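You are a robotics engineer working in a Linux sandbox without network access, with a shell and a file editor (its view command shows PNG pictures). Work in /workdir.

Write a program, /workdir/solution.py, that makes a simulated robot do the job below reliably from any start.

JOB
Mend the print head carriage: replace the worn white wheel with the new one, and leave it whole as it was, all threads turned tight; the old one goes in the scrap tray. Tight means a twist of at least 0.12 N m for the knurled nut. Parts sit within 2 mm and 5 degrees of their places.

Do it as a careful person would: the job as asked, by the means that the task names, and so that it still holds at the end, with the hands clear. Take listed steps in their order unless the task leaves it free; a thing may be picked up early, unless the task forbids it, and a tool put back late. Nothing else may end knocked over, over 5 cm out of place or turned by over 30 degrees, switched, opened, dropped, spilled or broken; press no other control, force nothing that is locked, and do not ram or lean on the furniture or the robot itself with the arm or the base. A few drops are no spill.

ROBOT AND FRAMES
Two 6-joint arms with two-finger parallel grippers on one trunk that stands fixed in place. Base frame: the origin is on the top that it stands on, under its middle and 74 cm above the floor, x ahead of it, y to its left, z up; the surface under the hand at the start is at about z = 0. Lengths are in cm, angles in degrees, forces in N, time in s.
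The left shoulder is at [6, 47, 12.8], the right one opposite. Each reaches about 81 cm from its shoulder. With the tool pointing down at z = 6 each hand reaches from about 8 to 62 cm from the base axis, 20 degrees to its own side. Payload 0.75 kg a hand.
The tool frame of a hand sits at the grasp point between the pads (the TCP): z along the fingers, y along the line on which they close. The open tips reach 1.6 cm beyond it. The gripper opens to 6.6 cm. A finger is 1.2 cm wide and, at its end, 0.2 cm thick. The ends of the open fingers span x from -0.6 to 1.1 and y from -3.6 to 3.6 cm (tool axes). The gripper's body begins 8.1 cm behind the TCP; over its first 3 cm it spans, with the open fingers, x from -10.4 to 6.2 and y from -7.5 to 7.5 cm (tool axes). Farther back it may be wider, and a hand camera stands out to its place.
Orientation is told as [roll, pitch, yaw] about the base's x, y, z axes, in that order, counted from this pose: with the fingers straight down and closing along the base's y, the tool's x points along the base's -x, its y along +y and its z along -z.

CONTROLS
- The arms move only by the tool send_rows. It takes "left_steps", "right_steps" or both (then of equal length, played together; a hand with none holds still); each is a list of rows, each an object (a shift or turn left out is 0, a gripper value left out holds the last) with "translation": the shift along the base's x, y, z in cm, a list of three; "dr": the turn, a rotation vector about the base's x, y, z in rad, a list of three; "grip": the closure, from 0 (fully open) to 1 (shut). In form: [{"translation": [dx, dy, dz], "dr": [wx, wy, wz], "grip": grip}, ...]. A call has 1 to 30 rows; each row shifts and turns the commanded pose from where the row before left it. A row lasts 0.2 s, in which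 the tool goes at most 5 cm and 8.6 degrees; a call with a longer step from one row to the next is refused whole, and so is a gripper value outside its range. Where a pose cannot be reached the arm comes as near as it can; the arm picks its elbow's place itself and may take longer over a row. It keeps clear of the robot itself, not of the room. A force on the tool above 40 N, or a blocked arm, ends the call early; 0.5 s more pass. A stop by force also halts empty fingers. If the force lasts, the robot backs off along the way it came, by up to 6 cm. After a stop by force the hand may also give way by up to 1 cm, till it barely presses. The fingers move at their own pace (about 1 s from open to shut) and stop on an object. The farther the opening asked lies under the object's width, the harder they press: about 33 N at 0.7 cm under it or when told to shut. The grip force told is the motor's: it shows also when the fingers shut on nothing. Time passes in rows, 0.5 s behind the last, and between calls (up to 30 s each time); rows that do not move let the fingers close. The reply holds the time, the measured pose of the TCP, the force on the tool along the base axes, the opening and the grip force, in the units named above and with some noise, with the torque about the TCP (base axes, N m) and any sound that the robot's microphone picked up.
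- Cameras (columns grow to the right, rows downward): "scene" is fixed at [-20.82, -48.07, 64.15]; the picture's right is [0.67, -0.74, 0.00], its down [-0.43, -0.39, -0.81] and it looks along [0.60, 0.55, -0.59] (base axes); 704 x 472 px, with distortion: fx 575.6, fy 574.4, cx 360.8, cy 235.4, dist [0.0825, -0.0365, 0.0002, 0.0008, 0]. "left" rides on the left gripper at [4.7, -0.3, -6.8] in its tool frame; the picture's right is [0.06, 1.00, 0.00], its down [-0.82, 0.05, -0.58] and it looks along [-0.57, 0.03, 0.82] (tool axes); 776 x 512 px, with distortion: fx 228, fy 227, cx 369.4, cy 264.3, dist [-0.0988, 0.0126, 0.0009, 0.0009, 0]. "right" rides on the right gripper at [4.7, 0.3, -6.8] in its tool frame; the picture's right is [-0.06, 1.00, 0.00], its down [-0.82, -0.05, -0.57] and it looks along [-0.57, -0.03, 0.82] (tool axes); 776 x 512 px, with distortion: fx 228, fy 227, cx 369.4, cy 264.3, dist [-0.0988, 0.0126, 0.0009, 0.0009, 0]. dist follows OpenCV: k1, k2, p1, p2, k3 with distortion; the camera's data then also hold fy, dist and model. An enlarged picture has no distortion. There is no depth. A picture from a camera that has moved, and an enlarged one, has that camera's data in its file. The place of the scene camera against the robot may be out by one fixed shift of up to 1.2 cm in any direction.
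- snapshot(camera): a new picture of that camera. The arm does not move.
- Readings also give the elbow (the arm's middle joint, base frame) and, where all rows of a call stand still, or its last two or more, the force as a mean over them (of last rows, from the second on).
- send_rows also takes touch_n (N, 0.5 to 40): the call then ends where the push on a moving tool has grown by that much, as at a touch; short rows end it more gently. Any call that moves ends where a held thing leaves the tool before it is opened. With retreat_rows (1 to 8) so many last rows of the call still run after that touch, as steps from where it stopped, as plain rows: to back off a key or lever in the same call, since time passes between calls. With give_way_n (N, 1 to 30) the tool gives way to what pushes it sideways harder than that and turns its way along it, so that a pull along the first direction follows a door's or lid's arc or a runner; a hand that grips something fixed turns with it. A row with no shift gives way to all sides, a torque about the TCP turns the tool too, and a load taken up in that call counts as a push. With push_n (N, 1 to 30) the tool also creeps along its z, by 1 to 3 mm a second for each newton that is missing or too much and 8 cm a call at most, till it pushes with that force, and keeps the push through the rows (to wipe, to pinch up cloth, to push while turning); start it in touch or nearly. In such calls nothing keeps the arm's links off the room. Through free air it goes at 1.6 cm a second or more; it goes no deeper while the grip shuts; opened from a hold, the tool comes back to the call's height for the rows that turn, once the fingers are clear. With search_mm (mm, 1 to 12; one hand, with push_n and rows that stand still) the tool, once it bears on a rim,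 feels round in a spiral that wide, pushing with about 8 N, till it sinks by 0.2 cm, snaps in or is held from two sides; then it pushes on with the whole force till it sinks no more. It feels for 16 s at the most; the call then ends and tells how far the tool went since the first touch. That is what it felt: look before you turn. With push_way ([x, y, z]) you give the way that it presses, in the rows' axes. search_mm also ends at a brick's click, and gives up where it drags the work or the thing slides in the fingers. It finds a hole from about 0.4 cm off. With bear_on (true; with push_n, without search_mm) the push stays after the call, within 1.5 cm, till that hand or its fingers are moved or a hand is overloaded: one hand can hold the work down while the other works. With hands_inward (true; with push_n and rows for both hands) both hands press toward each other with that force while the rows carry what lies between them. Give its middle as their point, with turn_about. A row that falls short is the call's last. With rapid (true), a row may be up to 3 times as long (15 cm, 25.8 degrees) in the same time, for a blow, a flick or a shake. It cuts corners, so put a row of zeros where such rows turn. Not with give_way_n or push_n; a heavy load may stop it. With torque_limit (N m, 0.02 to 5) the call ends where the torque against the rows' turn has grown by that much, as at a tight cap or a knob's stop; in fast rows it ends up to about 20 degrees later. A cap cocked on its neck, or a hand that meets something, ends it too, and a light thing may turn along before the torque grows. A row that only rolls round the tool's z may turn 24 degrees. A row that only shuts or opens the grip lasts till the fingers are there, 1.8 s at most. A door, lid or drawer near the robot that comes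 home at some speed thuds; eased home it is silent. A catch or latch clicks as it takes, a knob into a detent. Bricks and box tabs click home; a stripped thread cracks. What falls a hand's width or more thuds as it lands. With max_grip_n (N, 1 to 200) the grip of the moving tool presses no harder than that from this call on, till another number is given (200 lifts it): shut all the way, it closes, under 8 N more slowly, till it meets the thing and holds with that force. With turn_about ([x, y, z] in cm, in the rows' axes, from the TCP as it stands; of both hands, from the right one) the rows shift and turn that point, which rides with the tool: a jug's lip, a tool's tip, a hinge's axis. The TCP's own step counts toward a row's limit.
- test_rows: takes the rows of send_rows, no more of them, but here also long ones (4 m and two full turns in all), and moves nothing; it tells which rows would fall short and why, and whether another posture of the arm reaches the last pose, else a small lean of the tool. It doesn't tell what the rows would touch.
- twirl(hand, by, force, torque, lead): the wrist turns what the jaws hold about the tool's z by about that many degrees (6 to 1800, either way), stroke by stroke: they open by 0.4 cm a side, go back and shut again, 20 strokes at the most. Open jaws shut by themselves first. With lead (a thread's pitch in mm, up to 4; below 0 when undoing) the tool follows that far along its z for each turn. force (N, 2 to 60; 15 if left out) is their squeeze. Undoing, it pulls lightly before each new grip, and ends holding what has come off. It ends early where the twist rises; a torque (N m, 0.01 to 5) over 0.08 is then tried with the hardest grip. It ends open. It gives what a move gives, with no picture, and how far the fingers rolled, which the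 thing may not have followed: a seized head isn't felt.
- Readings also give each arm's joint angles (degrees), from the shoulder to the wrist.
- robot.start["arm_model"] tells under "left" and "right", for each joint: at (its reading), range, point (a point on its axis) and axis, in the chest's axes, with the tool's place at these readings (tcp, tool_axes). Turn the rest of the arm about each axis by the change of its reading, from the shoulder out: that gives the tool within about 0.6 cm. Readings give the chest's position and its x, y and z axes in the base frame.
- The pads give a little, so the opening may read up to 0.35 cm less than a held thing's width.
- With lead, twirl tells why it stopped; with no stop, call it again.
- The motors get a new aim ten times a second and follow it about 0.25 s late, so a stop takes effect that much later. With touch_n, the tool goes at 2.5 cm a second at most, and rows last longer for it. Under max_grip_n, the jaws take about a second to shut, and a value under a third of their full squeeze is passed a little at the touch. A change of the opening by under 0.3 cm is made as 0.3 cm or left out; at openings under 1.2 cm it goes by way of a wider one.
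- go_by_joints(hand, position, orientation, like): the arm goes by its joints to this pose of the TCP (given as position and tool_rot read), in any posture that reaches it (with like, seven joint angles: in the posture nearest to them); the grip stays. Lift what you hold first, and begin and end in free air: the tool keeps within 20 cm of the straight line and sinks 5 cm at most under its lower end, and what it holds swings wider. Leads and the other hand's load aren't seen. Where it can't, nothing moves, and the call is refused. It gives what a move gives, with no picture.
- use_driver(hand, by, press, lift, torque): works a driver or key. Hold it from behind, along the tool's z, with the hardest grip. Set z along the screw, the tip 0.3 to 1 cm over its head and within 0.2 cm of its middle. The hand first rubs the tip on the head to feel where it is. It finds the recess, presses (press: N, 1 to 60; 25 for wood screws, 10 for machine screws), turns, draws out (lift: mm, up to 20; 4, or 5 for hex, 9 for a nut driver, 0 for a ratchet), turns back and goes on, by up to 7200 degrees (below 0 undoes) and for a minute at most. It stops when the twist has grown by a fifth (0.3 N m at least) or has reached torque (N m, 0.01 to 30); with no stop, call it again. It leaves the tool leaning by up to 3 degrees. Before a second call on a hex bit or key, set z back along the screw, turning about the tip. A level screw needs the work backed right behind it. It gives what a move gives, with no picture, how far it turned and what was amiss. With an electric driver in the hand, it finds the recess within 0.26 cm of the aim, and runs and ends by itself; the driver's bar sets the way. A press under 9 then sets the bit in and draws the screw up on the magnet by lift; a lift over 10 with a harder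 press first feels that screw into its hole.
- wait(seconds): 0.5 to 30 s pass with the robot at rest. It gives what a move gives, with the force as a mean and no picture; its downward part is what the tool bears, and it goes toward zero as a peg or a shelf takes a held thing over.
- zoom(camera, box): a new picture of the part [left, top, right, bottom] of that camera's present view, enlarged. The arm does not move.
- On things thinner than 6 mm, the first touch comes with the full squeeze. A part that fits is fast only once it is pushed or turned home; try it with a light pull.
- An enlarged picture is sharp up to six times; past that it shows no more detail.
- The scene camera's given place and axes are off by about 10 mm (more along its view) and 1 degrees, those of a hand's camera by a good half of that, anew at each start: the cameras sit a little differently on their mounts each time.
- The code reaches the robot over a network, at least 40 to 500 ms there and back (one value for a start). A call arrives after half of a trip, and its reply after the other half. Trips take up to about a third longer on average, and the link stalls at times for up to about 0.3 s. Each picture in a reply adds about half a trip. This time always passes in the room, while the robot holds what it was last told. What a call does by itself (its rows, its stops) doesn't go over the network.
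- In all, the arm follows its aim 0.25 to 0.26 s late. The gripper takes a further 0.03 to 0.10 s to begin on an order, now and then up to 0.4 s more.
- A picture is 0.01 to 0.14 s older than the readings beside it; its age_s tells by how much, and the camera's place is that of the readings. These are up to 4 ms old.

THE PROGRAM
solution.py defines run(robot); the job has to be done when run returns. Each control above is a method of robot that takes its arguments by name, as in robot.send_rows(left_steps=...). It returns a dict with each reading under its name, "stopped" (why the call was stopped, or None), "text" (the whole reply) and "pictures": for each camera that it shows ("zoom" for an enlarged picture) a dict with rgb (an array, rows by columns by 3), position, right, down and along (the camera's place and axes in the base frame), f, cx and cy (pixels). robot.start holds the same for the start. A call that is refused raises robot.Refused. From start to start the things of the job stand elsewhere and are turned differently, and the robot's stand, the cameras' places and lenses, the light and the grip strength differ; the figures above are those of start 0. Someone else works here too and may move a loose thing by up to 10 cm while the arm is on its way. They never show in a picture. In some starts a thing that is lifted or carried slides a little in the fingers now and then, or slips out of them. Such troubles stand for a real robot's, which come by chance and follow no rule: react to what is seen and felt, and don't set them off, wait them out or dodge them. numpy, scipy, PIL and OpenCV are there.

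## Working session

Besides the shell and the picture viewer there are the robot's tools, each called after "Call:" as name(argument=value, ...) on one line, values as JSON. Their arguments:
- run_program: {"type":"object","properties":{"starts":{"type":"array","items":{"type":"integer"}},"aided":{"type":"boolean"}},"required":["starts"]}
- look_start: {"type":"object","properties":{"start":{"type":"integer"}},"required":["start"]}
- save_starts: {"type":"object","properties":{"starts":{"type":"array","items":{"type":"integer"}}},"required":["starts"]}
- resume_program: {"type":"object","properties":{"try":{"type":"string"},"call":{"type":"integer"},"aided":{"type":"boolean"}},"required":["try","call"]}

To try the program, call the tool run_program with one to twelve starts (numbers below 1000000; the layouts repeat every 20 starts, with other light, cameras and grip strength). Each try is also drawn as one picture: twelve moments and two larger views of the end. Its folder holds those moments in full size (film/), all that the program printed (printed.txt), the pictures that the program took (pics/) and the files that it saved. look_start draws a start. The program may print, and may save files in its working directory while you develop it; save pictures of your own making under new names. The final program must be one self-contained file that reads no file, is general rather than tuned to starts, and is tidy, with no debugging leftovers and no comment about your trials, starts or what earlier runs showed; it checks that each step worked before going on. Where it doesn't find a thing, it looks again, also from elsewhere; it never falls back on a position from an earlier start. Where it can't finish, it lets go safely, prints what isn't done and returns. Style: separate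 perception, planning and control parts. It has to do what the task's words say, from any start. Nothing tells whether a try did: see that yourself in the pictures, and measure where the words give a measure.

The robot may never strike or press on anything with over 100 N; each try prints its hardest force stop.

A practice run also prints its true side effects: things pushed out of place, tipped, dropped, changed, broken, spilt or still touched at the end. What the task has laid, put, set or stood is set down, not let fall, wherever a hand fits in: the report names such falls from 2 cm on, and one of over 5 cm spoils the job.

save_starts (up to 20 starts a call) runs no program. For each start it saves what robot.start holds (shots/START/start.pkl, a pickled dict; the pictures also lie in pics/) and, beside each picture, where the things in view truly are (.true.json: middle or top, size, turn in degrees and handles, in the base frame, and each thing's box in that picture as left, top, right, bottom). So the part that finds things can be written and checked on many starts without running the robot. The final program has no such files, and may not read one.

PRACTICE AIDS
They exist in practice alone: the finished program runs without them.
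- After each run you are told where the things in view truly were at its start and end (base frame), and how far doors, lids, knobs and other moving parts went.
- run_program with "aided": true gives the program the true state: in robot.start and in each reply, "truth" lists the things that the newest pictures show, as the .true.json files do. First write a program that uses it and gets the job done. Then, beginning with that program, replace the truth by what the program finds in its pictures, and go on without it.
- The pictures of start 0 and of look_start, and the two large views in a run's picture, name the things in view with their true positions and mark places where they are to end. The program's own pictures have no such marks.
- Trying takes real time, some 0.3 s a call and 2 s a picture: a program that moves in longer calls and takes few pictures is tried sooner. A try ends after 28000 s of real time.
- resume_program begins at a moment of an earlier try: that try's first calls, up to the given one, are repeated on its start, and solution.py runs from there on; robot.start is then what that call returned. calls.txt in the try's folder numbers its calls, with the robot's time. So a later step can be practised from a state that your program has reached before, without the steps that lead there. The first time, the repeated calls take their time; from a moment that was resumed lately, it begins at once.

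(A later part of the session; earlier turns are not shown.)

```bash
cd /workdir; cat src/50_job.py src/60_run.py
```

```text
# ----------------------------------------------------------------------------
# Control: the steps of the job
# ----------------------------------------------------------------------------

WRIST_END = 166.0
TWIST_RISE = 0.12
OFF_AXIS = 0.14


def above(pose, height):
    return make_pose((0, 0, height)) @ pose


class Worker:
    """Carries out single steps with one arm at a time; each step raises a Mishap unless it has worked."""

    def __init__(self, robot, bench):
        self.bench, self.eyes = bench, Eyes(bench)
        self.arms = [Arm(robot, "left"), Arm(robot, "right")]
        self.arm = None

    # -- getting about

    def own_side(self, arm, x, y, z):
        return tool_pose((x, y if arm.side == "left" else -y, z), 0)

    def park(self, arm):
        goal = self.own_side(arm, 17, 35, 27)
        arm.move(*([goal] if self.bench.cradle is None else self.bench.route(arm, arm.pose, goal)), step=4)

    def use(self, arm):
        """Bring this arm into play, and the other one out of its way."""
        if self.arm not in (None, arm):
            self.park(self.arm)
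        self.arm = arm
        return arm

    def best_arm(self, *needs):
        """The arm that reaches some places best; each comes with the spare reach that it calls for."""
        def rating(arm):
            spares = [arm.spare_reach(tool_pose(place, 0)) - spare for place, spare in needs]
            worst = min(spares)
            return min(worst, 2.5) + 0.01 * worst + 0.5 * (arm is self.arm) + 3 * min(spares[0], 0)
        return max(self.arms, key=rating)

    def stud_need(self, part):
        return carry(self.bench.carriage @ part.seat(12.5), (0, 0, 0)), 1.5

    def travel(self, goal):
        arm = self.arm
        arm.move(*self.bench.route(arm, arm.pose, arm.within_reach(goal, 1.0)), step=3.0)
        if not arm.anchored:
            arm.anchor()

    def rise(self):
        pose = self.arm.pose
        self.arm.move(self.arm.within_reach(above(pose, max(13.0 - pose[2, 3], 0)), 0.5), step=0.8)

    def look_down(self, place, height=CRUISE):
        """Bring the camera over a place, the hand turned so that it has room, and scan the table there."""
        arm = self.arm
        poses = [arm.within_reach(tool_pose((*place[:2], height), yaw) @ make_pose((-0.1 * height, 0, 0)))
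                 for yaw in range(0, 360, 30)]
        self.travel(poses[self.bench.best_pose(arm, poses, self.bench.spare)])
        return self.eyes.scan(arm, place)

    # -- surveying and seeking

    def survey(self):
        """Calibrate both arms, find the assembly, and map the table."""
        tops = []
        for arm in self.arms:
            arm.anchor()
        self.park(self.arms[1])
        for arm in self.arms:
            self.use(arm)
            mount_fit, met, views = None, False, []
            for x, y in ((25, 19), (16, 19), (35, 14), (25, 8), (30, 30)):
                if met and mount_fit.share > 0.75 and len(views) >= 3:
                    break
                arm.move(self.own_side(arm, x, y, 29), step=4)
                if not views:
                    arm.gains = white_balance(arm.snapshot())
                if mount_fit is None or mount_fit.share < 0.88:
                    arm.open_to(4.0)
                    fit = self.eyes.fit_fingers(arm)
                    arm.open_to(WIDE_OPEN)
                    if mount_fit is None or fit.share > mount_fit.share:
                        mount_fit, arm.mount = fit, inverse(fit.pose)
                views.append((arm.snapshot(), arm.joints))
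                met = met or self.eyes.meet_assembly(arm, self.eyes.top_view(arm, views[-1][0]))
            if not met:
                raise Mishap("the %s hand does not find the carriage" % arm.side)
            hand = self.eyes.hand_solids(arm)
            tops += [TopView(view, arm.pose_at(joints) @ arm.mount, 0.5, hand) for view, joints in views]
        self.read_map(tops)

    def read_map(self, tops):
        bench = self.bench
        trays = [tray for tray in map(spot_tray, tops) if tray is not None]
        if trays:
            middle = np.median([tray[:3, 3] for tray in trays], axis=0)
            bench.tray = min(trays, key=lambda tray: length(tray[:3, 3] - middle))
        spots = [spot for top in tops for spot in spot_dark_discs(top)] or [bench.cradle[:2, 3]]
        likely = max(spots, key=lambda spot: sum(length(spot - other) < 2 for other in spots)
                     - 0.1 * length(spot - bench.cradle[:2, 3]))
        bench.spare.local = make_pose((*likely, 0))
        bench.bare = np.any([top.table for top in tops], axis=0)
        bench.find_clutter()
        #DEV
        note('map', bench.cradle[:3, 3], heading(bench.cradle), 'tray', None if bench.tray is None else bench.tray[:2, 3], 'wheel', bench.spare.local[:2, 3], np.array(spots).round(1).tolist())
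        show_map(bench)
        #END

    def sight_on_table(self, part, place):
        """Look closely for a part near a place on the table, and note what is seen."""
        bench = self.bench
        pose = self.eyes.examine(self.arm, part, np.r_[place[:2], TRAY_FLOOR * bench.in_tray(place)])
        part.state, part.local = (LOST, part.local) if pose is None else (ON_TABLE, pose)
        if pose is not None and part is bench.worn and bench.in_tray(pose[:3, 3]):
            part.state = IN_TRAY
        bench.find_clutter()
        return pose is not None

    def sight_on_stud(self, part):
        """Look whether a part that fell over the carriage has slid down its studs."""
        self.use(self.best_arm(self.stud_need(part)))
        last = part.local
        for yaw in (0, 120):
            self.travel(self.bench.carriage @ tool_pose(part.seat(CRUISE)[:3, 3], yaw))
            view = self.eyes.inspect(self.arm)
            part.state, part.local = ON_CARRIAGE, part.seat(NUT_FREE if part.kind is NUTS else None)
            if self.eyes.gauge_seated(self.arm, view, part):
                return True
            part.state, part.local = LOST, last
        return False

    def find(self, part):
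        bench, last = self.bench, part.local[:3, 3]
        fell_on_carriage = last[2] > WHEEL_SEAT - 1 and length(last[:2] - self.stud_need(part)[0][:2]) < 1.5
        if fell_on_carriage and self.sight_on_stud(part):
            return
        for lookout in bench.lookouts(last):
            arm = self.use(self.best_arm(((*lookout, 12.0), -6.0)))
            if arm.opening < WIDE_OPEN - 0.3:
                arm.open_to(WIDE_OPEN)
            view, _ = self.look_down(lookout, 21.0)
            for spot in self.eyes.sightings(arm, view, part, np.r_[lookout, 0], 13.0):
                if self.sight_on_table(part, spot):
                    return
                self.use(self.best_arm(((*spot[:2], 12.0), -6.0)))
                self.look_down(spot)
                if self.sight_on_table(part, spot):
                    return
        raise Mishap("%s is nowhere to be seen" % part.name)

    def pick_out_worn(self, spare):
        bench = self.bench
        self.use(self.best_arm((carry(bench.cradle, (0, 0, 15)), 1.0))).open_to(WIDE_OPEN)
        for x, yaw in ((-4, 0), (4, 180), (0, 45), (0, -45)):
            self.travel(bench.cradle @ tool_pose((x, 0, 15), yaw))
            bench.worn = self.eyes.pick_out_worn(self.arm)
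            if bench.worn is not None:
                bench.worn.name, bench.worn.kind, spare.stud = "the worn wheel", WORN_WHEELS, bench.worn.stud
                return
        raise Mishap("no wheel on the carriage looks white")

    # -- gripping

    def shut_on(self, part):
        arm = self.arm
        arm.open_to(0)
        #DEV
        if not part.fills(arm.opening): note('shut', part.name, arm.opening, arm.reading('grasp_force'))
        #END
        if not part.fills(arm.opening):
            arm.open_to(part.gape)
            raise Mishap("the fingers did not close on " + part.name)

    def take_hold(self, part):
        """Shut the fingers on a part, and note how it sits between them."""
        self.arm.rest()
        self.shut_on(part)
        local = inverse(self.arm.pose) @ self.bench.pose_of(part)
        if part.kind.round:
            local[:3, :3] = local[:3, :3] @ about_z(-np.degrees(np.arctan2(local[1, 0], local[1, 1])))
        local[1, 3] = 0
        part.state, part.local, part.home = IN_HAND, local, False

    def check_held(self, part):
        if not part.fills(self.arm.opening):
            raise Mishap(part.name + " slipped out of the fingers")
        if not self.eyes.gauge_held(self.arm, part):
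            raise Mishap(part.name + " is not seen in the fingers")

    def let_go(self, part, state, local):
        self.arm.rest()
        self.arm.open_to(part.gape)
        part.state, part.local = state, local

    def recover(self):
        """After a mishap, take stock of what the hand holds, and get it clear of the work."""
        arm, part = self.arm, self.bench.held
        if part is not None and not part.fills(arm.opening):
            part.state, part.local = LOST, arm.pose @ part.local
        if self.bench.held is None and arm.opening < 3.2:
            arm.open_to(3.6)
        self.rise()

    # -- work on the table

    def pick_up(self, part):
        bench = self.bench
        onward = ((*bench.tray[:2, 3], 2.5), -6.0) if part is bench.worn else self.stud_need(part)
        arm = self.use(self.best_arm(((*part.local[:2, 3], 2.0), -5.0), onward))
        arm.open_to(part.gape + 0.6)
        self.look_down(part.local[:3, 3])
        for close in (False, True):
            if not self.sight_on_table(part, part.local[:3, 3]):
                raise Mishap(part.name + " is not where it was")
            grips = [part.local @ grip for grip in part.grips((0, -12, 12, -24, 24))]
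            goal = grips[bench.best_pose(arm, grips, part)]
            if not close:
                arm.move(arm.within_reach(above(goal, arm.pose[2, 3] - goal[2, 3]), 1.0),
                         arm.within_reach(above(goal, 4.5), 1.0))
        #DEV
        note('pick', part.name, arm.side, goal[:3, 3], tool_yaw(goal), lean(goal), 'room', clearance(goal, part.gape, bench.tops(goal[:3, 3], without=part)), 'spare', arm.spare_reach(goal))
        #END
        arm.move(above(goal, 2.0), step=1.0)
        arm.settle(above(goal, 2.0), 0.15, 3)
        place = part.local[:3, 3]
        if not self.sight_on_table(part, place) or length(part.local[:2, 3] - place[:2]) > 0.3:
            raise Mishap(part.name + " has moved")
        goal = make_pose(part.local[:3, 3] - place) @ goal
        #DEV
        note('last look', part.local[:3, 3] - place)
        #END
        arm.move(above(goal, 0.1), step=0.5)
        arm.settle(goal, 0.1)
        self.take_hold(part)
        arm.move(above(arm.pose, 2.5), step=0.8)

    def lay_down(self, part, place):
        """Set the held part down at this pose, let go and rise a little. Gives its pose."""
        arm, bench = self.arm, self.bench
        self.check_held(part)
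        poses = [arm.within_reach(place @ make_pose(rotation=about_z(yaw)) @ inverse(part.local), 1.5)
                 for yaw in part.yaws]
        goal = poses[bench.best_pose(arm, poses, part)]
        goal = above(goal, place[2, 3] - carry(goal @ part.local, corners_of(part.kind.solids))[:, 2].min())
        #DEV
        note('lay', part.name, arm.side, goal[:3, 3], tool_yaw(goal), lean(goal), 'room', clearance(goal, part.gape, bench.tops(goal[:3, 3], without=part)), 'spare', arm.spare_reach(goal))
        #END
        arm.move(arm.within_reach(above(goal, arm.pose[2, 3] - goal[2, 3]), 1.0), above(goal, 2.5))
        arm.settle(above(goal, 1.2), 0.25, 2)
        for _ in range(3):
            arm.move(above(goal, -0.5), step=0.3, free=[])
            if arm.pose[2, 3] < goal[2, 3] + 0.15:
                break
        #DEV
        note('down', deg(gap_between(goal, arm.pose)), truth_near(arm.reply, arm.pose @ part.local))
        #END
        pose = arm.pose @ part.local
        self.let_go(part, LOST, make_pose((*pose[:2, 3], place[2, 3]), about_z(heading(pose))))
        arm.move(arm.within_reach(above(arm.pose, 4.0), 0.5), step=1.0)

    def set_aside(self, part, arms=None):
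        for _ in range(4):
            place = self.bench.free_place(part, arms or [self.arm])
            if place is None:
                break
            self.look_down(place[:3, 3])
            if self.bench.is_free(place, part):
                self.lay_down(part, place)
                if not self.sight_on_table(part, part.local[:3, 3]):
                    raise Mishap(part.name + " does not stand where it was put")
                return
        raise Mishap("there is no room on the table for " + part.name)

    def scrap(self, wheel):
        arm, bench = self.arm, self.bench
        last = bench.cradle if bench.tray is None else bench.tray
        for lookout in bench.lookouts(last[:3, 3]):
            if arm.spare_reach(tool_pose((*lookout, 21.0), 0)) > -14 and self.look_down(lookout, 21.0)[1]:
                break
        else:
            raise Mishap("the scrap tray is nowhere to be seen")
        if arm.spare_reach(tool_pose((*bench.tray[:2, 3], 2.5), 0)) < -6.5:
            return self.set_aside(wheel, self.arms)
        self.look_down(bench.tray[:3, 3])
        self.lay_down(wheel, bench.tray @ make_pose((0, 0, TRAY_FLOOR)))
        self.sight_on_table(wheel, wheel.local[:3, 3])
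        if wheel.state != IN_TRAY:
            raise Mishap("the worn wheel is not seen in the tray")

    # -- work on the carriage

    def gauge(self, part):
        """Look at a part on the carriage. A nut's height is counted from its turns, unless it is clearly another."""
        arm, counted = self.arm, part.local
        if part.kind is NUTS and self.bench.tray_behind(arm.pose):
            self.roll_round(part, min(range(-160, 161, 20), key=lambda wrist: (
                self.bench.tray_behind(arm.pose_at(np.r_[arm.joints[:5], wrist])), abs(wrist - arm.joints[5]))))
        if not self.eyes.gauge_seated(arm, self.eyes.inspect(arm), part):
            part.state, part.local = LOST, self.bench.pose_of(part)
            raise Mishap(part.name + " is not seen on the carriage")
        if part.kind is NUTS and abs(part.local[2, 3] - counted[2, 3]) < 0.1:
            part.local = counted

    def upright(self, part):
        """Pose of a part that is on its studs."""
        return self.bench.carriage @ part.seat(part.local[2, 3])

    def reach_for(self, part, wrist):
        """Bring the open fingers round a part that is on the carriage."""
        arm, grips = self.arm, part.grips()
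        grip = grips[self.bench.best_pose(arm, [self.upright(part) @ grip for grip in grips], part, False, wrist)]
        goal = self.upright(part) @ grip
        self.travel(above(goal, 13.0 - goal[2, 3]))
        arm.open_to(part.gape)
        self.gauge(part)
        goal = self.upright(part) @ grip
        arm.settle(above(goal, 12.6 - goal[2, 3]), 0.15, 3)
        arm.move(above(goal, 0.1), step=0.6)
        arm.settle(goal, 0.07)

    def centre_on(self, nut, offset):
        """Bring the open fingers to rest round a nut, with its axis this far along the pads."""
        arm = self.arm
        goal = tool_pose(carry(self.upright(nut), (0, 0, nut.kind.tips + FINGER_REACH)), tool_yaw(arm.pose))
        if arm.settle(goal @ make_pose((-offset, 0, 0)), 0.08, 12, tip=(0, 0, 1.0)) > 0.25:
            raise Mishap("the hand does not come to rest round " + nut.name)

    def roll_round(self, nut, wrist):
        """Turn the open fingers round a nut, with their tips well above the brace. Gives the twist."""
        if self.arm.pose[2, 3] - FINGER_REACH < NUT_SEAT + 0.48:
            self.centre_on(nut, OFF_AXIS)
        return self.arm.roll_to(wrist)

    def pad_offset(self, nut):
        """Where along the pads a nut on its stud lies."""
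        return carry(inverse(self.arm.pose) @ self.upright(nut), (0, 0, 1.0))[0]

    def grip_nut(self, nut, angle):
        """Grip a nut near the wrist's axis, with room in the wrist to turn it by this angle."""
        arm = self.arm
        if abs(arm.joints[5] + angle) > WRIST_END + 4:
            self.roll_round(nut, -np.sign(angle) * WRIST_END)
        for _ in range(4):
            #DEV
            n0 = ROBOT[0].n
            #END
            self.centre_on(nut, OFF_AXIS)
            self.shut_on(nut)
            #DEV
            self.centred = (ROBOT[0].n - n0 - 1, carry(inverse(arm.pose) @ self.upright(nut), (0, 0, 1.0)))
            #END
            if abs(self.pad_offset(nut) - OFF_AXIS - 0.03) < 0.17:
                return
            arm.open_to(nut.gape)
        raise Mishap("the fingers do not get a good hold of " + nut.name)

    def turn_nut(self, nut, angle, step=23.0):
        """Turn the gripped nut by about this angle. Gives the twist that the wrist reads."""
        arm, begin = self.arm, self.arm.joints[5]
        twist = arm.roll_to(np.clip(begin + angle, -WRIST_END, WRIST_END), step, gripping=True)
        sunk = (arm.joints[5] - begin) / 360 * THREAD_PITCH
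        nut.local = nut.seat(np.clip(nut.local[2, 3] - sunk, NUT_SEAT, NUT_FREE))
        #DEV
        note('turn', round(arm.joints[5] - begin), 'twist', twist, arm.opening, self.centred, carry(inverse(arm.pose) @ self.upright(nut), (0, 0, 1.0)), truth_near(arm.reply, self.bench.pose_of(nut)), arm.reply.get('sound', ''))
        #END
        if not nut.fills(arm.opening):
            raise Mishap("the fingers slid off " + nut.name)
        return twist

    def stroke(self, nut, angle):
        """Grip a nut, turn it and let go. Gives the twist."""
        self.grip_nut(nut, angle)
        twist = self.turn_nut(nut, angle)
        self.arm.open_to(nut.gape + 0.8)
        return twist

    def thread_left(self, nut):
        """The angle by which a nut is short of its seat, as its height shows."""
        return (nut.local[2, 3] - NUT_SEAT) / THREAD_PITCH * 360

    def unscrew(self, nut):
        """Turn a nut until it has run off its thread."""
        if self.thread_left(nut) < 300:
            self.grip_nut(nut, -100)
            self.turn_nut(nut, -45, step=8.0)
            self.arm.open_to(nut.gape + 0.8)
        for _ in range(5):
            needed = int(np.ceil(((NUT_FREE - nut.local[2, 3]) / THREAD_PITCH * 360 + 80) / (2 * WRIST_END)))
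            for _ in range(np.clip(needed, 1, 4)):
                self.stroke(nut, -2 * WRIST_END)
            self.gauge(nut)
            if needed <= 4 and nut.local[2, 3] > NUT_FREE - 0.06:
                return
        raise Mishap(nut.name + " does not come loose")

    def tighten(self, nut):
        """Run a nut down, the last turn in short steps, until the twist stays well above that of free running."""
        arm = self.use(self.best_arm(self.stud_need(nut)))
        if length((inverse(arm.pose) @ self.upright(nut))[:3, 3] - [0, 0, nut.kind.tips + FINGER_REACH]) > 1.0:
            self.reach_for(nut, -150)
        arm.open_to(nut.gape + 0.8)
        idle, twists = [self.roll_round(nut, angle - WRIST_END) for angle in (0, 8, 16, 24)][1:], []
        for _ in range(14):
            self.gauge(nut)
            if self.thread_left(nut) > 400:
                idle.append(self.stroke(nut, min(self.thread_left(nut) - 280, 2 * WRIST_END)))
            elif self.draw_tight(nut, twists, np.median(idle) + TWIST_RISE):
                self.gauge(nut)
                if self.thread_left(nut) < 400:
                    nut.home = True
                    return self.rise()
        raise Mishap(nut.name + " does not get tight")

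    def draw_tight(self, nut, twists, firm_twist):
        """One stroke in short steps, whose twists join the list; tells whether the last six were firm on average."""
        arm, firm = self.arm, False
        self.grip_nut(nut, 300)
        while not firm and arm.joints[5] < WRIST_END - 10 and abs(self.pad_offset(nut) - PAD_MIDDLE) < 0.4:
            twists.append(self.turn_nut(nut, 15, step=9.0))
            firm = len(twists) >= 6 and np.mean(twists[-6:]) > firm_twist
        arm.rest()
        arm.open_to(nut.gape + 0.8)
        return firm

    def over_studs(self, part, height, yaw=0.0):
        """Pose of the tool that holds a part on the line of its studs, with its underside at this height."""
        return self.bench.carriage @ part.seat(height) @ make_pose(rotation=about_z(yaw)) @ inverse(part.local)

    def held_height(self, part):
        return (inverse(self.bench.carriage) @ self.arm.pose @ part.local)[2, 3]

    def held_yaw(self, part):
        return heading(inverse(self.bench.carriage) @ self.arm.pose @ part.local) if part.kind.round else 0.0

    def lead_down(self, part, depth=None):
        """Slide the held part down its studs as far as it goes freely, and let go."""
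        arm, yaw = self.arm, self.held_yaw(part)
        depth = depth or (NUT_FREE if part.kind is NUTS else part.kind.seat)
        aim = self.held_height(part)
        for _ in range(16):
            height = self.held_height(part)
            if height < depth + 0.15:
                break
            aim = max(min(max(height - 0.5, depth - 0.15), aim - 0.15), height - 1.0)
            arm.follow([self.over_studs(part, aim, yaw)], lead=0.85, free=[])
            #DEV
            note('  down', self.held_height(part), aim, deg(gap_between(self.over_studs(part, self.held_height(part), yaw), arm.pose)))
            #END
        #DEV
        note('  end', deg(gap_between(self.over_studs(part, depth, yaw), arm.pose)), truth_near(arm.reply, arm.pose @ part.local))
        #END
        self.let_go(part, ON_CARRIAGE, part.seat(depth))

    def draw_off(self, part):
        """Draw a part up off its studs; it is put back if the carriage comes along."""
        arm, bench = self.arm, self.bench
        self.take_hold(part)
        carriage, start, yaw = bench.carriage, self.held_height(part), self.held_yaw(part)
        for _ in range(30):
            height = self.held_height(part)
            if height > STUD_TOP + 0.4:
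                return
            step = 0.25 if height < start + 0.35 else 0.45
            arm.follow([self.over_studs(part, height + step, yaw)], free=arm.UPPER_ARM)
            self.eyes.inspect(arm)
            bench.carriage = carriage
            #DEV
            note('  up', self.held_height(part), deg(gap_between(self.over_studs(part, self.held_height(part), yaw), arm.pose)))
            #END
            if self.eyes.raised > 0.28:
                break
        #DEV
        note('caught', self.eyes.raised, truth_near(arm.reply, arm.pose @ part.local))
        #END
        self.lead_down(part, start)
        raise Mishap(part.name + " does not come off its studs")

    def take_off(self, part):
        bench, needs = self.bench, [self.stud_need(part)]
        if part is bench.worn and bench.tray is not None:
            needs.append(((*bench.tray[:2, 3], 2.5), -6.0))
        arm = self.use(self.best_arm(*needs))
        if part.kind is NUTS:
            self.reach_for(part, 150)
            self.unscrew(part)
            self.centre_on(part, PAD_MIDDLE)
        else:
            self.reach_for(part, arm.wrist_at(bench.cradle @ tool_pose((0, 0, 0), 0)))
        self.draw_off(part)

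    def put_on(self, part):
        """Bring the held part over its studs, feel it onto their tips and lead it down."""
        arm, bench = self.arm, self.bench
        yaws = [yaw for yaw in part.yaws
                if part.kind is not NUTS or not bench.tray_behind(self.over_studs(part, STUD_TOP, yaw))] or part.yaws
        poses = [self.over_studs(part, STUD_TOP + 1.0, yaw) for yaw in yaws]
        wrist = -150 if part.kind is NUTS else arm.wrist_at(bench.cradle @ tool_pose((0, 0, 0), 0))
        best = bench.best_pose(arm, poses, part, False, wrist)
        if arm.spare_reach(poses[best]) < 1.0:
            return self.set_aside(part, self.arms)
        yaw = yaws[best]
        self.travel(above(poses[best], 0.8))
        arm.settle(poses[best], 0.2, 2)
        for _ in range(8):
            self.eyes.inspect(arm)
            self.check_held(part)
            tip = part.local[:3, 3]
            aside = arm.settle(self.over_studs(part, STUD_TOP + 0.3, yaw), 0.045, 10, tip)
            #DEV
            note('over', aside, deg(gap_between(self.over_studs(part, STUD_TOP + 0.3, yaw), arm.pose)), truth_near(arm.reply, arm.pose @ part.local))
            #END
            for _ in range(3):
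                goal = self.over_studs(part, STUD_TOP - 0.5, yaw)
                if length((carry(goal, tip) - carry(arm.pose, tip))[:2]) > 0.1:
                    break
                arm.nudge(goal, arm.SHOULDER, tip, rows=4, free=[])
                #DEV
                note('  in', deg(gap_between(self.over_studs(part, STUD_TOP, yaw) @ part.local, arm.pose @ part.local)), truth_near(arm.reply, arm.pose @ part.local))
                #END
                if self.held_height(part) < STUD_TOP - 0.36:
                    return self.lead_down(part)
            arm.move(self.over_studs(part, STUD_TOP + 0.6, yaw), step=0.4)
        raise Mishap(part.name + " does not go onto its studs")

    def seat(self, part):
        """See that a wheel or the brace has gone all the way down; if not, lead it down again."""
        self.rise()
        self.gauge(part)
        if part.local[2, 3] > part.kind.seat + 0.2:
            self.reach_for(part, None)
            self.take_hold(part)
            self.lead_down(part)
            raise Mishap(part.name + " had stuck on its studs")
        part.home = True


# ----------------------------------------------------------------------------
# The job
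# ----------------------------------------------------------------------------

TRIES = 6


def attempt(robot, what, action, *parts):
    """Do one thing; tells whether it worked."""
    try:
        action(*parts)
        return True
    except (Mishap, robot.Refused, np.linalg.LinAlgError) as trouble:
        print("Trouble (%s): %s" % (what, trouble))
        #DEV
        note('TROUBLE', what, trouble)
        #END
        return False


def mend(robot, bench, worker):
    """Take step after step as the state of the bench calls for, until all is in place or a step keeps failing."""
    actions = {"find": worker.find, "take off": worker.take_off, "set aside": worker.set_aside,
               "pick out the match of": worker.pick_out_worn, "scrap": worker.scrap, "pick up": worker.pick_up,
               "put on": worker.put_on, "seat": worker.seat, "tighten": worker.tighten}
    begun = collections.Counter()
    while True:
        step = next((step for step in bench.steps() if begun[step] < TRIES), None)
        if step is None:
            return
        begun[step] += 1
        verb, part = step
        what = "%s %s" % (verb, part.name)
        #DEV
        checkpoint(what)
        #END
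        if not attempt(robot, what, actions[verb], part):
            attempt(robot, "get clear", worker.recover)


def run(robot):
    bench = Bench()
    worker = Worker(robot, bench)
    #DEV
    bench, worker = adopt(bench, worker)
    #END
    if any(attempt(robot, "survey", worker.survey) for _ in range(2)):
        mend(robot, bench, worker)
    attempt(robot, "park", worker.park, worker.arm)
    left = bench.not_done()
    print("Not done: " + "; ".join(left) if left else "The wheel is replaced and the nuts are tight.")
```

```bash
cd /workdir; cat src/30_bench.py src/45_eyes.py
```

```text
# ----------------------------------------------------------------------------
# Planning: what lies where, and where the hand fits
# ----------------------------------------------------------------------------

ON_CARRIAGE, ON_TABLE, IN_TRAY, IN_HAND, LOST = "on the carriage", "on the table", "in the tray", "in the hand", "lost"
CRUISE = 14.5


class Part:
    """A part that can be picked up. `local` is its pose on the carriage, in the tool or on the bench;
    `home` tells that it was put back and found to be seated, or tight."""

    def __init__(self, name, kind, stud=None):
        self.name, self.kind, self.stud = name, kind, stud
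        self.state, self.local, self.home = ON_CARRIAGE, self.seat(), False

    def seat(self, height=None):
        """Its place on the carriage, or a place above that."""
        middle = (0, 0) if self.stud is None else STUDS[self.stud]
        return make_pose((*middle, self.kind.seat if height is None else height))

    @property
    def yaws(self):
        """Turns about its axis that make no difference."""
        return range(0, 360, 15) if self.kind.round else [0]

    def grips(self, leans=(0,)):
        """Poses of the tool that holds it, in its own frame; the tool may lean about its closing line."""
        middle, yaws = ((0, 0), self.yaws) if self.kind.round else ((0.6, 0), (180, 0))
        tips = self.kind.tips - 0.2 * (self.kind is NUTS and self.state == ON_TABLE)
        return [tool_pose((*middle, tips + 0.5 * abs(np.sin(angle))), yaw)
                @ make_pose(rotation=turn([0, angle, 0])) @ make_pose((-PAD_MIDDLE, 0, -FINGER_REACH))
                for angle in np.radians(leans) for yaw in yaws]

    @property
    def gape(self):
        """The opening that lets the fingers pass it."""
        return self.kind.width + 1.2

    def fills(self, opening):
        """Whether fingers that shut to this opening are on it."""
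        return abs(opening - self.kind.width + 0.1) < 0.3


def slab(xs, ys, height):
    x, y = np.meshgrid(*[np.linspace(*ends, int(ends[1] - ends[0]) + 2) for ends in (xs, ys)])
    return np.c_[x.ravel(), y.ravel(), np.full(x.size, height)]


ASSEMBLY_TOPS = np.concatenate([slab((-5.8, 5.8), (-6.2, 6.2), 0.6), slab((-5, 5), (-4.6, 4.6), 5.1),
                                slab((-4, 4), (-3.6, 3.6), 9.9)])
BRACE_TOPS = np.concatenate([slab((-3.9, 3.9), (-0.9, 0.9), BRACE_HEIGHT), slab((2.1, 3.9), (-3.5, 3.5), BRACE_HEIGHT)])
TRAY_TOPS = slab((-5.5, 5.5), (-4.25, 4.25), TRAY_RIM)
TRAY_TOPS = TRAY_TOPS[(np.abs(TRAY_TOPS[:, :2]) > [5.4, 4.2]).any(axis=1)]


def clearance(tool, opening, tops):
    """Room between the hand, with all that lies behind it, and the tops of things."""
    half = opening / 2
    #                 tool z,  x from, to,   half width
    boxes = np.array([(1.6,    -0.6,   1.1,  half + 0.55),
                      (0.7,    -1.3,   1.5,  half + 1.6),
                      (-1.5,   -2.0,   2.0,  half + 3.0),
                      (-3.2,   -2.6,   2.3,  half + 4.5),
                      (-5.4,   2.3,    7.9,  2.7),
                      (-8.0,   -10.5,  6.3,  7.6)]).T[:, :, None]
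    x, y, z = carry(inverse(tool), tops).T
    gaps = np.maximum(np.maximum(z - boxes[0], np.abs(y) - boxes[3]), np.maximum(boxes[1] - x, x - boxes[2]))
    return float(gaps.min(initial=20.0))


class Bench:
    """All that is known of the things on the table."""

    def __init__(self):
        self.cradle = self.carriage = self.tray = None
        self.nuts = [Part("nut %d" % (stud + 1), NUTS, stud) for stud in range(len(STUDS))]
        self.wheels = [Part("wheel %d" % (stud + 1), WHEELS, stud) for stud in range(len(STUDS))]
        self.brace = Part("the brace", BRACES)
        self.spare = Part("the new wheel", WHEELS)
        self.spare.state, self.worn = LOST, None
        self.parts = [*self.nuts, *self.wheels, self.brace, self.spare]
        self.bare = np.zeros(GRID.shape[:2], bool)
        self.clutter = np.zeros((0, 3))

    def pose_of(self, part):
        return self.carriage @ part.local if part.state == ON_CARRIAGE else part.local

    def carriage_solids(self, without=None):
        """The carriage and what is on it, in its own frame; the wheels only hide things."""
        solids = list(CARRIAGE)
        for part in self.parts:
            if part.state == ON_CARRIAGE and part is not without:
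                plain = {"paint": UNKNOWN, "traced": False} if part.kind.seat == WHEEL_SEAT else {}
                solids += placed(part.kind.solids, part.local, **plain)
        return solids

    def scenery(self, without=None):
        return placed(CRADLE, self.cradle) + placed(self.carriage_solids(without), self.carriage)

    def tray_solids(self):
        return [] if self.tray is None else placed(TRAY, self.tray)

    def in_tray(self, place, margin=0.0):
        if self.tray is None:
            return False
        return bool(np.all(np.abs(carry(inverse(self.tray), (*place[:2], 0))[:2]) - margin < (5.2, 3.95)))

    def tray_behind(self, tool):
        """Whether the camera of a hand at this pose sees the red tray behind what lies between the fingers."""
        return self.in_tray(carry(tool, np.array([-0.57, 0, 1]) * tool[2, 3]), 2.8)

    def table_solids(self):
        """The known things that stand loose on the table."""
        solids = self.tray_solids()
        for part in self.parts:
            if part.state == ON_TABLE:
                solids += placed(part.kind.solids, part.local)
        return solids

    def find_clutter(self):
        """Whatever is neither bare table nor a known thing counts as a steep heap."""
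        flat = np.dstack([GRID, np.zeros(GRID.shape[:2])])
        for part in self.parts:
            if part.state == ON_TABLE:
                self.bare = self.bare | (np.linalg.norm(GRID - part.local[:2, 3], axis=-1) < part.kind.radius + 1.0)
        known = self.bare.copy()
        for pose, halves in ((self.cradle, (6.6, 7.0)), (self.tray, (6.4, 5.2))):
            if pose is not None:
                known |= (np.abs(carry(inverse(pose), flat)[..., :2]) < halves).all(axis=-1)
        taken = grow(shrink(~known, CELL), CELL)
        depth = cv2.distanceTransform(taken.astype(np.uint8), cv2.DIST_L2, 5) * CELL
        heaps = np.dstack([GRID, np.minimum(1.5 + 2.2 * depth, 27.0)])[::4, ::4]
        self.clutter = heaps[taken[::4, ::4] & (depth[::4, ::4] < 14)]

    def tops(self, near, radius=18.0, without=None, assembly=True):
        """Top points of whatever stands round a place."""
        groups = [self.clutter]
        if assembly:
            groups.append(carry(self.cradle, ASSEMBLY_TOPS))
        if self.tray is not None:
            groups.append(carry(self.tray, TRAY_TOPS))
        for part in self.parts:
            if part.state == ON_TABLE and part is not without:
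                groups.append(carry(part.local, corners_of(part.kind.solids)[::3] if part.kind.round else BRACE_TOPS))
        tops = np.concatenate(groups)
        return tops[np.linalg.norm(tops[:, :2] - near[:2], axis=1) < radius]

    def best_pose(self, arm, poses, part, assembly=True, wrist=None):
        """Of some poses of the tool, the index of one with room, in reach, upright and with little turn of the wrist."""
        tops = self.tops(poses[0][:3, 3], without=part, assembly=assembly)
        wrist = arm.joints[5] if wrist is None else wrist
        ratings = []
        for index, pose in enumerate(poses):
            room = clearance(pose, part.gape, tops) if abs(arm.wrist_at(pose)) < 160 else -20.0
            effort = abs(arm.wrist_at(pose) - wrist) / 360 if part.kind.round else 0.5 * (index % 2)
            ratings.append(min(room, 1.5) + 1.5 * min(arm.spare_reach(pose) - 3.0, 0) - 0.03 * lean(pose) - 0.4 * effort)
        return int(np.argmax(ratings))

    def is_free(self, place, part):
        """Whether a part can be put down at this pose and be taken up again."""
        tops = self.tops(place[:3, 3], without=part)
        if np.linalg.norm(tops[:, :2] - place[:2, 3], axis=1).min(initial=20.0) < part.kind.radius + 3.2:
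            return False
        grips = part.grips()[::2]
        return np.mean([clearance(place @ grip, part.gape, tops) > 1.5 for grip in grips]) > 0.3

    def free_place(self, part, arms):
        """A free pose on bare table near the cradle that all these arms reach, or None."""
        spots = GRID[::5, ::5][(shrink(self.bare, part.kind.radius + 1.5) & (GRID[..., 0] > 10))[::5, ::5]]
        cost = np.linalg.norm(spots - self.cradle[:2, 3], axis=1) + 0.15 * np.abs(spots[:, 0] - 20)
        for spot in spots[np.argsort(cost)]:
            place = make_pose((*spot, 0), about_z(heading(self.cradle)))
            if (all(4.0 < arm.spare_reach(tool_pose((*spot, 8.0), 0)) < 36.0 for arm in arms)
                    and self.is_free(place, part)):
                return place
        return None

    def route(self, arm, start, goal):
        """Poses that lead up, across and down to the goal, clear of everything."""
        for height in (CRUISE, 18.0, 23.0, 30.0):
            ends = [arm.within_reach(make_pose((*pose[:2, 3], max(height, pose[2, 3])), pose[:3, :3]))
                    for pose in (start, goal)]
            way = arm.line(*ends, 3.0)
            if all(clearance(pose, arm.opening, self.tops(pose[:3, 3])) > 1.0 for pose in way[1:-1:2]):
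                break
        return [*ends, goal]

    def lookouts(self, last):
        """Places from which to seek a thing that was last seen at this one, near ones first."""
        ring = [last[:2] + offset for offset in circle(9.0, 0, 4)[:, :2]]
        wide = [np.array([x, y], float) for x in (16, 34) for y in (-30, -10, 10, 30)]
        return [np.clip(spot, (12, -42), (42, 42))
                for spot in [last[:2], *ring, *sorted(wide, key=lambda spot: length(spot - last[:2]))]]

    @property
    def held(self):
        return next((part for part in self.parts if part.state == IN_HAND), None)

    def steps(self):
        """What may be done next, as pairs of a verb and a part; a later one stands in when an earlier one fails."""
        stripping = self.worn is None or self.worn.state == ON_CARRIAGE
        if self.held is not None:
            if not stripping:
                yield "scrap" if self.held is self.worn else "put on", self.held
            yield "set aside", self.held
        elif stripping:
            yield from [("find", part) for part in self.parts if part.state == LOST]
            on = [part for part in (*self.nuts, self.brace, self.worn) if part and part.state == ON_CARRIAGE]
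            if self.spare.state != LOST:
                yield ("take off", on[0]) if on else ("pick out the match of", self.spare)
        else:
            for part in (self.worn, self.spare, self.brace, *self.nuts):
                if part.state in (LOST, ON_TABLE):
                    yield "find" if part.state == LOST else "pick up", part
                elif part.state == ON_CARRIAGE and not part.home:
                    yield "tighten" if part.kind is NUTS else "seat", part
                if part in (self.spare, self.brace) and not part.home:
                    return

    def not_done(self):
        """What is left of the job, in words."""
        if self.worn is None or self.worn.state == ON_CARRIAGE:
            left = ["the worn wheel is still on the carriage"]
            return left + ["%s is off and %s" % (part.name, part.state)
                           for part in (*self.nuts, self.brace) if part.state != ON_CARRIAGE]
        left = [] if self.worn.state == IN_TRAY else ["the worn wheel is not in the scrap tray"]
        for part in (self.spare, self.brace, *self.nuts):
            if part.state != ON_CARRIAGE:
                left.append("%s is not on the carriage but %s" % (part.name, part.state))
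            elif not part.home:
                left.append("%s is not known to be %s" % (part.name, "tight" if part.kind is NUTS else "seated"))
        return left



# ----------------------------------------------------------------------------
# Looking with the hand cameras
# ----------------------------------------------------------------------------

class Eyes:
    """Keeps the bench's poses and the arms' calibration true to what the hand cameras show."""

    def __init__(self, bench):
        self.bench = bench
        self.raised = 0.0

    def hand_solids(self, arm, without=None):
        """The fingers and what they hold, in the camera's frame."""
        solids = fingers(arm.opening)
        for part in self.bench.parts:
            if part.state == IN_HAND and part is not without:
                solids = solids + placed(part.kind.solids, part.local)
        return placed(solids, inverse(arm.mount))

    def top_view(self, arm, view, height=0.5):
        return TopView(view, arm.camera, height, self.hand_solids(arm))

    def fit_fingers(self, arm):
        view = arm.zoom(carry(arm.pose, corners_of(fingers(arm.opening)[::2])), 0.9)
        fit = find_fingers(view, arm.opening, inverse(arm.mount))
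        #DEV
        note('fingers', arm.side, fit.share, view=view)
        #END
        return fit

    def calibrate(self, arm, fit):
        """Correct the arm by a fit of the cradle."""
        cradle = self.bench.cradle
        tool = cradle @ inverse(fit.pose) @ inverse(arm.mount)
        lever = np.eye(6)
        lever[:3, 3:] = np.cross(np.eye(3), tool[:3, 3] - cradle[:3, 3]).T
        lever = lever @ np.kron(np.eye(2), cradle[:3, :3])
        #DEV
        self.innovation = gap_between(arm.pose, tool)
        #END
        arm.learn(tool, lever @ fit.spread @ lever.T + np.diag([0.01] * 3 + [0.001] * 3) ** 2)

    def meet_assembly(self, arm, top):
        """Find the assembly from afar; the first sight of it fixes its place in the bench's frame."""
        bench = self.bench
        solids = CRADLE + bench.carriage_solids()
        for place in spot_cradle(top)[:2]:
            view = arm.zoom([(*place, 4.0)], 12.0)
            fit = find_assembly(view, arm.camera, solids, place, self.hand_solids(arm))
            seen = arm.camera @ fit.pose
            #DEV
            note('assembly', arm.side, fit.share, fit.count, seen[:3, 3], heading(seen), lean(seen), view=view)
            #END
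            if fit.share < 0.6 or fit.count < 150 or lean(seen) > 12 or abs(seen[2, 3]) > 5:
                continue
            if bench.cradle is None:
                upright = make_pose(rotation=about_z(heading(seen)))
                offset = (upright @ inverse(fit.pose))[:2, 3]
                bench.cradle = bench.carriage = make_pose((*(arm.camera[:2, 3] - offset), 0)) @ upright
            self.calibrate(arm, fit)
            return True
        return False

    def inspect(self, arm):
        """Look at the assembly, and correct the arm and the carriage's pose. Gives the view."""
        bench = self.bench
        loose, hand = bench.carriage_solids(), self.hand_solids(arm)
        whole = CRADLE + placed(loose, inverse(bench.cradle) @ bench.carriage)
        view = arm.zoom(carry(bench.cradle, corners_of(whole)), 0.5)
        guess = inverse(arm.camera) @ bench.cradle
        fit = fit_pose(view, whole, guess, (0.5, 0.5, 0.5, 2, 2, 2), hand, 0.5)
        if fit.share < 0.6:
            guess = centre_on_colours(view, whole, guess, hand)[0]
            fit = max(fit, fit_pose(view, whole, guess, (2, 2, 2, 5, 5, 5), hand, 0.9), key=lambda fit: fit.share)
        #DEV
        view.marks.clear()
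        #END
        fixed = fit_pose(view, CRADLE, fit.pose, (1, 1, 1, 3, 3, 3), hand + placed(whole[len(CRADLE):], fit.pose))
        if fixed.share < 0.5 or fixed.count < 40:
            #DEV
            note('inspect failed', fit.share, fixed.share, fixed.count, view=view)
            #END
            raise Mishap("the cradle is not seen where it should be")
        self.calibrate(arm, fixed)
        to_camera = inverse(arm.camera)
        others = hand + placed(CRADLE, to_camera @ bench.cradle)
        free = fit_pose(view, loose, to_camera @ bench.cradle, (0.2, 0.2, 0.3, 3, 3, 2), others, 0.3)
        if free.share < 0.3:
            #DEV
            note('inspect failed carriage', free.share, free.count, view=view)
            #END
            raise Mishap("the carriage is not seen seated in its cradle")
        studs = carry(arm.camera @ free.pose, np.c_[STUDS, np.full(3, STUD_TOP)])
        self.raised = float(studs[:, 2].max() - STUD_TOP)
        if self.raised < 0.12:
            #DEV
            view.marks.pop()
            #END
            free = fit_pose(view, loose, to_camera @ bench.cradle, (0.15, 0.15, 0.03, 0.2, 0.2, 1.5), others, 0.2)
        bench.carriage = arm.camera @ free.pose
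        #DEV
        note('inspect', fixed.share, free.share, 'inn', deg(self.innovation), 'car', deg(gap_between(bench.cradle, bench.carriage)), 'up', self.raised, view=view)
        #END
        return view

    def gauge_seated(self, arm, view, part, play=0.04):
        """Refit a part that sits on its studs; tells whether it is there."""
        bench, to_camera = self.bench, inverse(arm.camera)
        others = self.hand_solids(arm) + placed(bench.scenery(without=part), to_camera)
        leeway = (play, play, 0.4, 1, 1, 0.01 if part.kind.round else 0.5)
        guess = to_camera @ bench.carriage @ part.seat(part.local[2, 3])
        fit = fit_part(view, part.kind, guess, leeway, others, min(part.kind.search, 0.35))
        local = inverse(to_camera @ bench.carriage) @ fit.pose
        #DEV
        note('seated', part.name, fit.share, fit.count, local[:3, 3] - part.seat()[:3, 3], lean(local), view=view)
        #END
        if fit.share < 0.5 or fit.count < 15:
            return False
        part.local = local
        return True

    def gauge_held(self, arm, part):
        """Refit the part in the fingers, in which it may have slid or swung; tells whether it is seen."""
        kind = part.kind
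        view = arm.zoom(carry(arm.pose @ part.local, corners_of(kind.solids)), 0.9)
        others = self.hand_solids(arm, without=part) + placed(self.bench.scenery(), inverse(arm.camera))
        middle = make_pose((0, 0, kind.tips + 0.3))
        leeway = (0.3, 0.05, 0.3, 1, 6, 0.01 if kind.round else 1.5)

        def refit(x, z, swing):
            guess = inverse(arm.mount) @ part.local @ middle @ make_pose((x, 0, z), turn([0, np.radians(swing), 0]))
            return fit_part(view, kind, guess @ inverse(middle), leeway, others, min(kind.search, 0.35), middle[2, 3])

        fit = refit(0, 0, 0)
        if fit.share < 0.6:
            fits = [refit(x, z, swing) for x in (-0.35, 0, 0.35) for z in (-0.3, 0.0) for swing in (-15, 0, 15)]
            best = max(fits, key=lambda fit: fit.share * (fit.count >= 30))
            fit = best if best.share > fit.share + 0.08 else fit
        local = arm.mount @ fit.pose
        #DEV
        view.marks[:] = []; fit_part(view, kind, fit.pose, leeway, others, 0.1, middle[2, 3])
        note('held', part.name, fit.share, fit.count, deg(gap_between(part.local, local)), local[:3, 3], lean(local), view=view)
        #END
        if fit.share < 0.45 or fit.count < 30:
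            return False
        part.local = local
        return True

    def pick_out_worn(self, arm):
        """The wheel on the carriage whose tyre is clearly the lightest, or None."""
        bench, view = self.bench, self.inspect(arm)
        to_camera = inverse(arm.camera)
        lights = [tyre_lightness(view, to_camera @ bench.pose_of(wheel),
                                 self.hand_solids(arm) + placed(bench.scenery(without=wheel), to_camera))
                  for wheel in bench.wheels]
        #DEV
        note('lights', np.array(lights))
        #END
        darkest, middle, lightest = sorted(lights)
        return bench.wheels[lights.index(lightest)] if darkest > 0 and lightest > 1.4 * middle else None

    def scan(self, arm, place, radius=13.0):
        """Bring the map round a place up to date. Gives the view, and whether it shows the whole tray."""
        bench, to_camera = self.bench, inverse(arm.camera)
        view = arm.zoom([(*place[:2], 0.5)], radius)
        hiding = self.hand_solids(arm) + placed(bench.scenery(), to_camera)
        tray = spot_tray(TopView(view, arm.camera, 0.7 * TRAY_RIM, hiding))
        if tray is not None:
            bench.tray = tray
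        top = TopView(view, arm.camera, 0.5, hiding + placed(bench.table_solids(), to_camera))
        bench.bare = np.where(top.seen & (np.linalg.norm(GRID - place[:2], axis=-1) < radius), top.table, bench.bare)
        bench.find_clutter()
        #DEV
        note('scan', place[:2], 'tray', None if tray is None else tray[:2, 3], view=view); show_map(bench)
        #END
        return view, tray is not None

    def sightings(self, arm, view, part, place, radius):
        """Points round a place, at its height, over which the part may be; the nearest first."""
        bench, kind, to_camera = self.bench, part.kind, inverse(arm.camera)
        if kind.seat == WHEEL_SEAT:
            plane = to_camera @ make_pose(place + [0, 0, kind.height])
            spots = [place[:2] + spot for spot in spot_wheels(view, plane, radius, kind.paint)[:4]]
        else:
            others = self.hand_solids(arm) + placed(bench.scenery(), to_camera)
            spots = spot_coloured(TopView(view, arm.camera, place[2] + 0.8 * kind.height, others), kind)
        taken = [other.local[:2, 3] for other in bench.parts
                 if other is not part and other.kind is kind and other.state == ON_TABLE]
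        spots = [spot for spot in spots if length(spot - place[:2]) < 1.5 * radius
                 and all(length(spot - other) > 1.5 for other in taken)]
        return [np.r_[spot, place[2]] for spot in sorted(spots, key=lambda spot: length(spot - place[:2]))]

    def examine(self, arm, part, place):
        """Look closely for a part that stands on a level surface at this point. Gives its pose, or None."""
        kind, radius, to_camera = part.kind, part.kind.radius + 2.5, inverse(arm.camera)
        view = arm.zoom([place + [0, 0, 0.7]], radius)
        others = self.hand_solids(arm) + placed(self.bench.scenery() + self.bench.tray_solids(), to_camera)
        spots = self.sightings(arm, view, part, place, radius)
        for spot in spots:
            leeway = (0.6, 0.6, 0.02, 0.1, 0.1, 0.01 if kind.round else 10)
            fit = max((fit_part(view, kind, to_camera @ pose, leeway, others, kind.search)
                       for pose in resting_poses(kind, spot)), key=lambda fit: fit.share)
            leeway = (0.3, 0.3, 0.4, 0.5, 0.5, 0.01 if kind.round else 3)
            fit = fit_part(view, kind, fit.pose, leeway, others, 0.1)
            pose = arm.camera @ fit.pose
            #DEV
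            view.marks[:] = []; fit_part(view, kind, fit.pose, leeway, others, 0.1)
            note('examine', part.name, fit.share, fit.count, pose[:3, 3], view=view)
            #END
            if fit.share > 0.5 and fit.count > 30 and abs(pose[2, 3] - place[2]) < 0.04 * length(fit.pose[:3, 3]):
                return make_pose(pose[:3, 3], about_z(heading(pose)))
        #DEV
        note('examine failed', part.name, spots, view=view)
        #END
        return None
```

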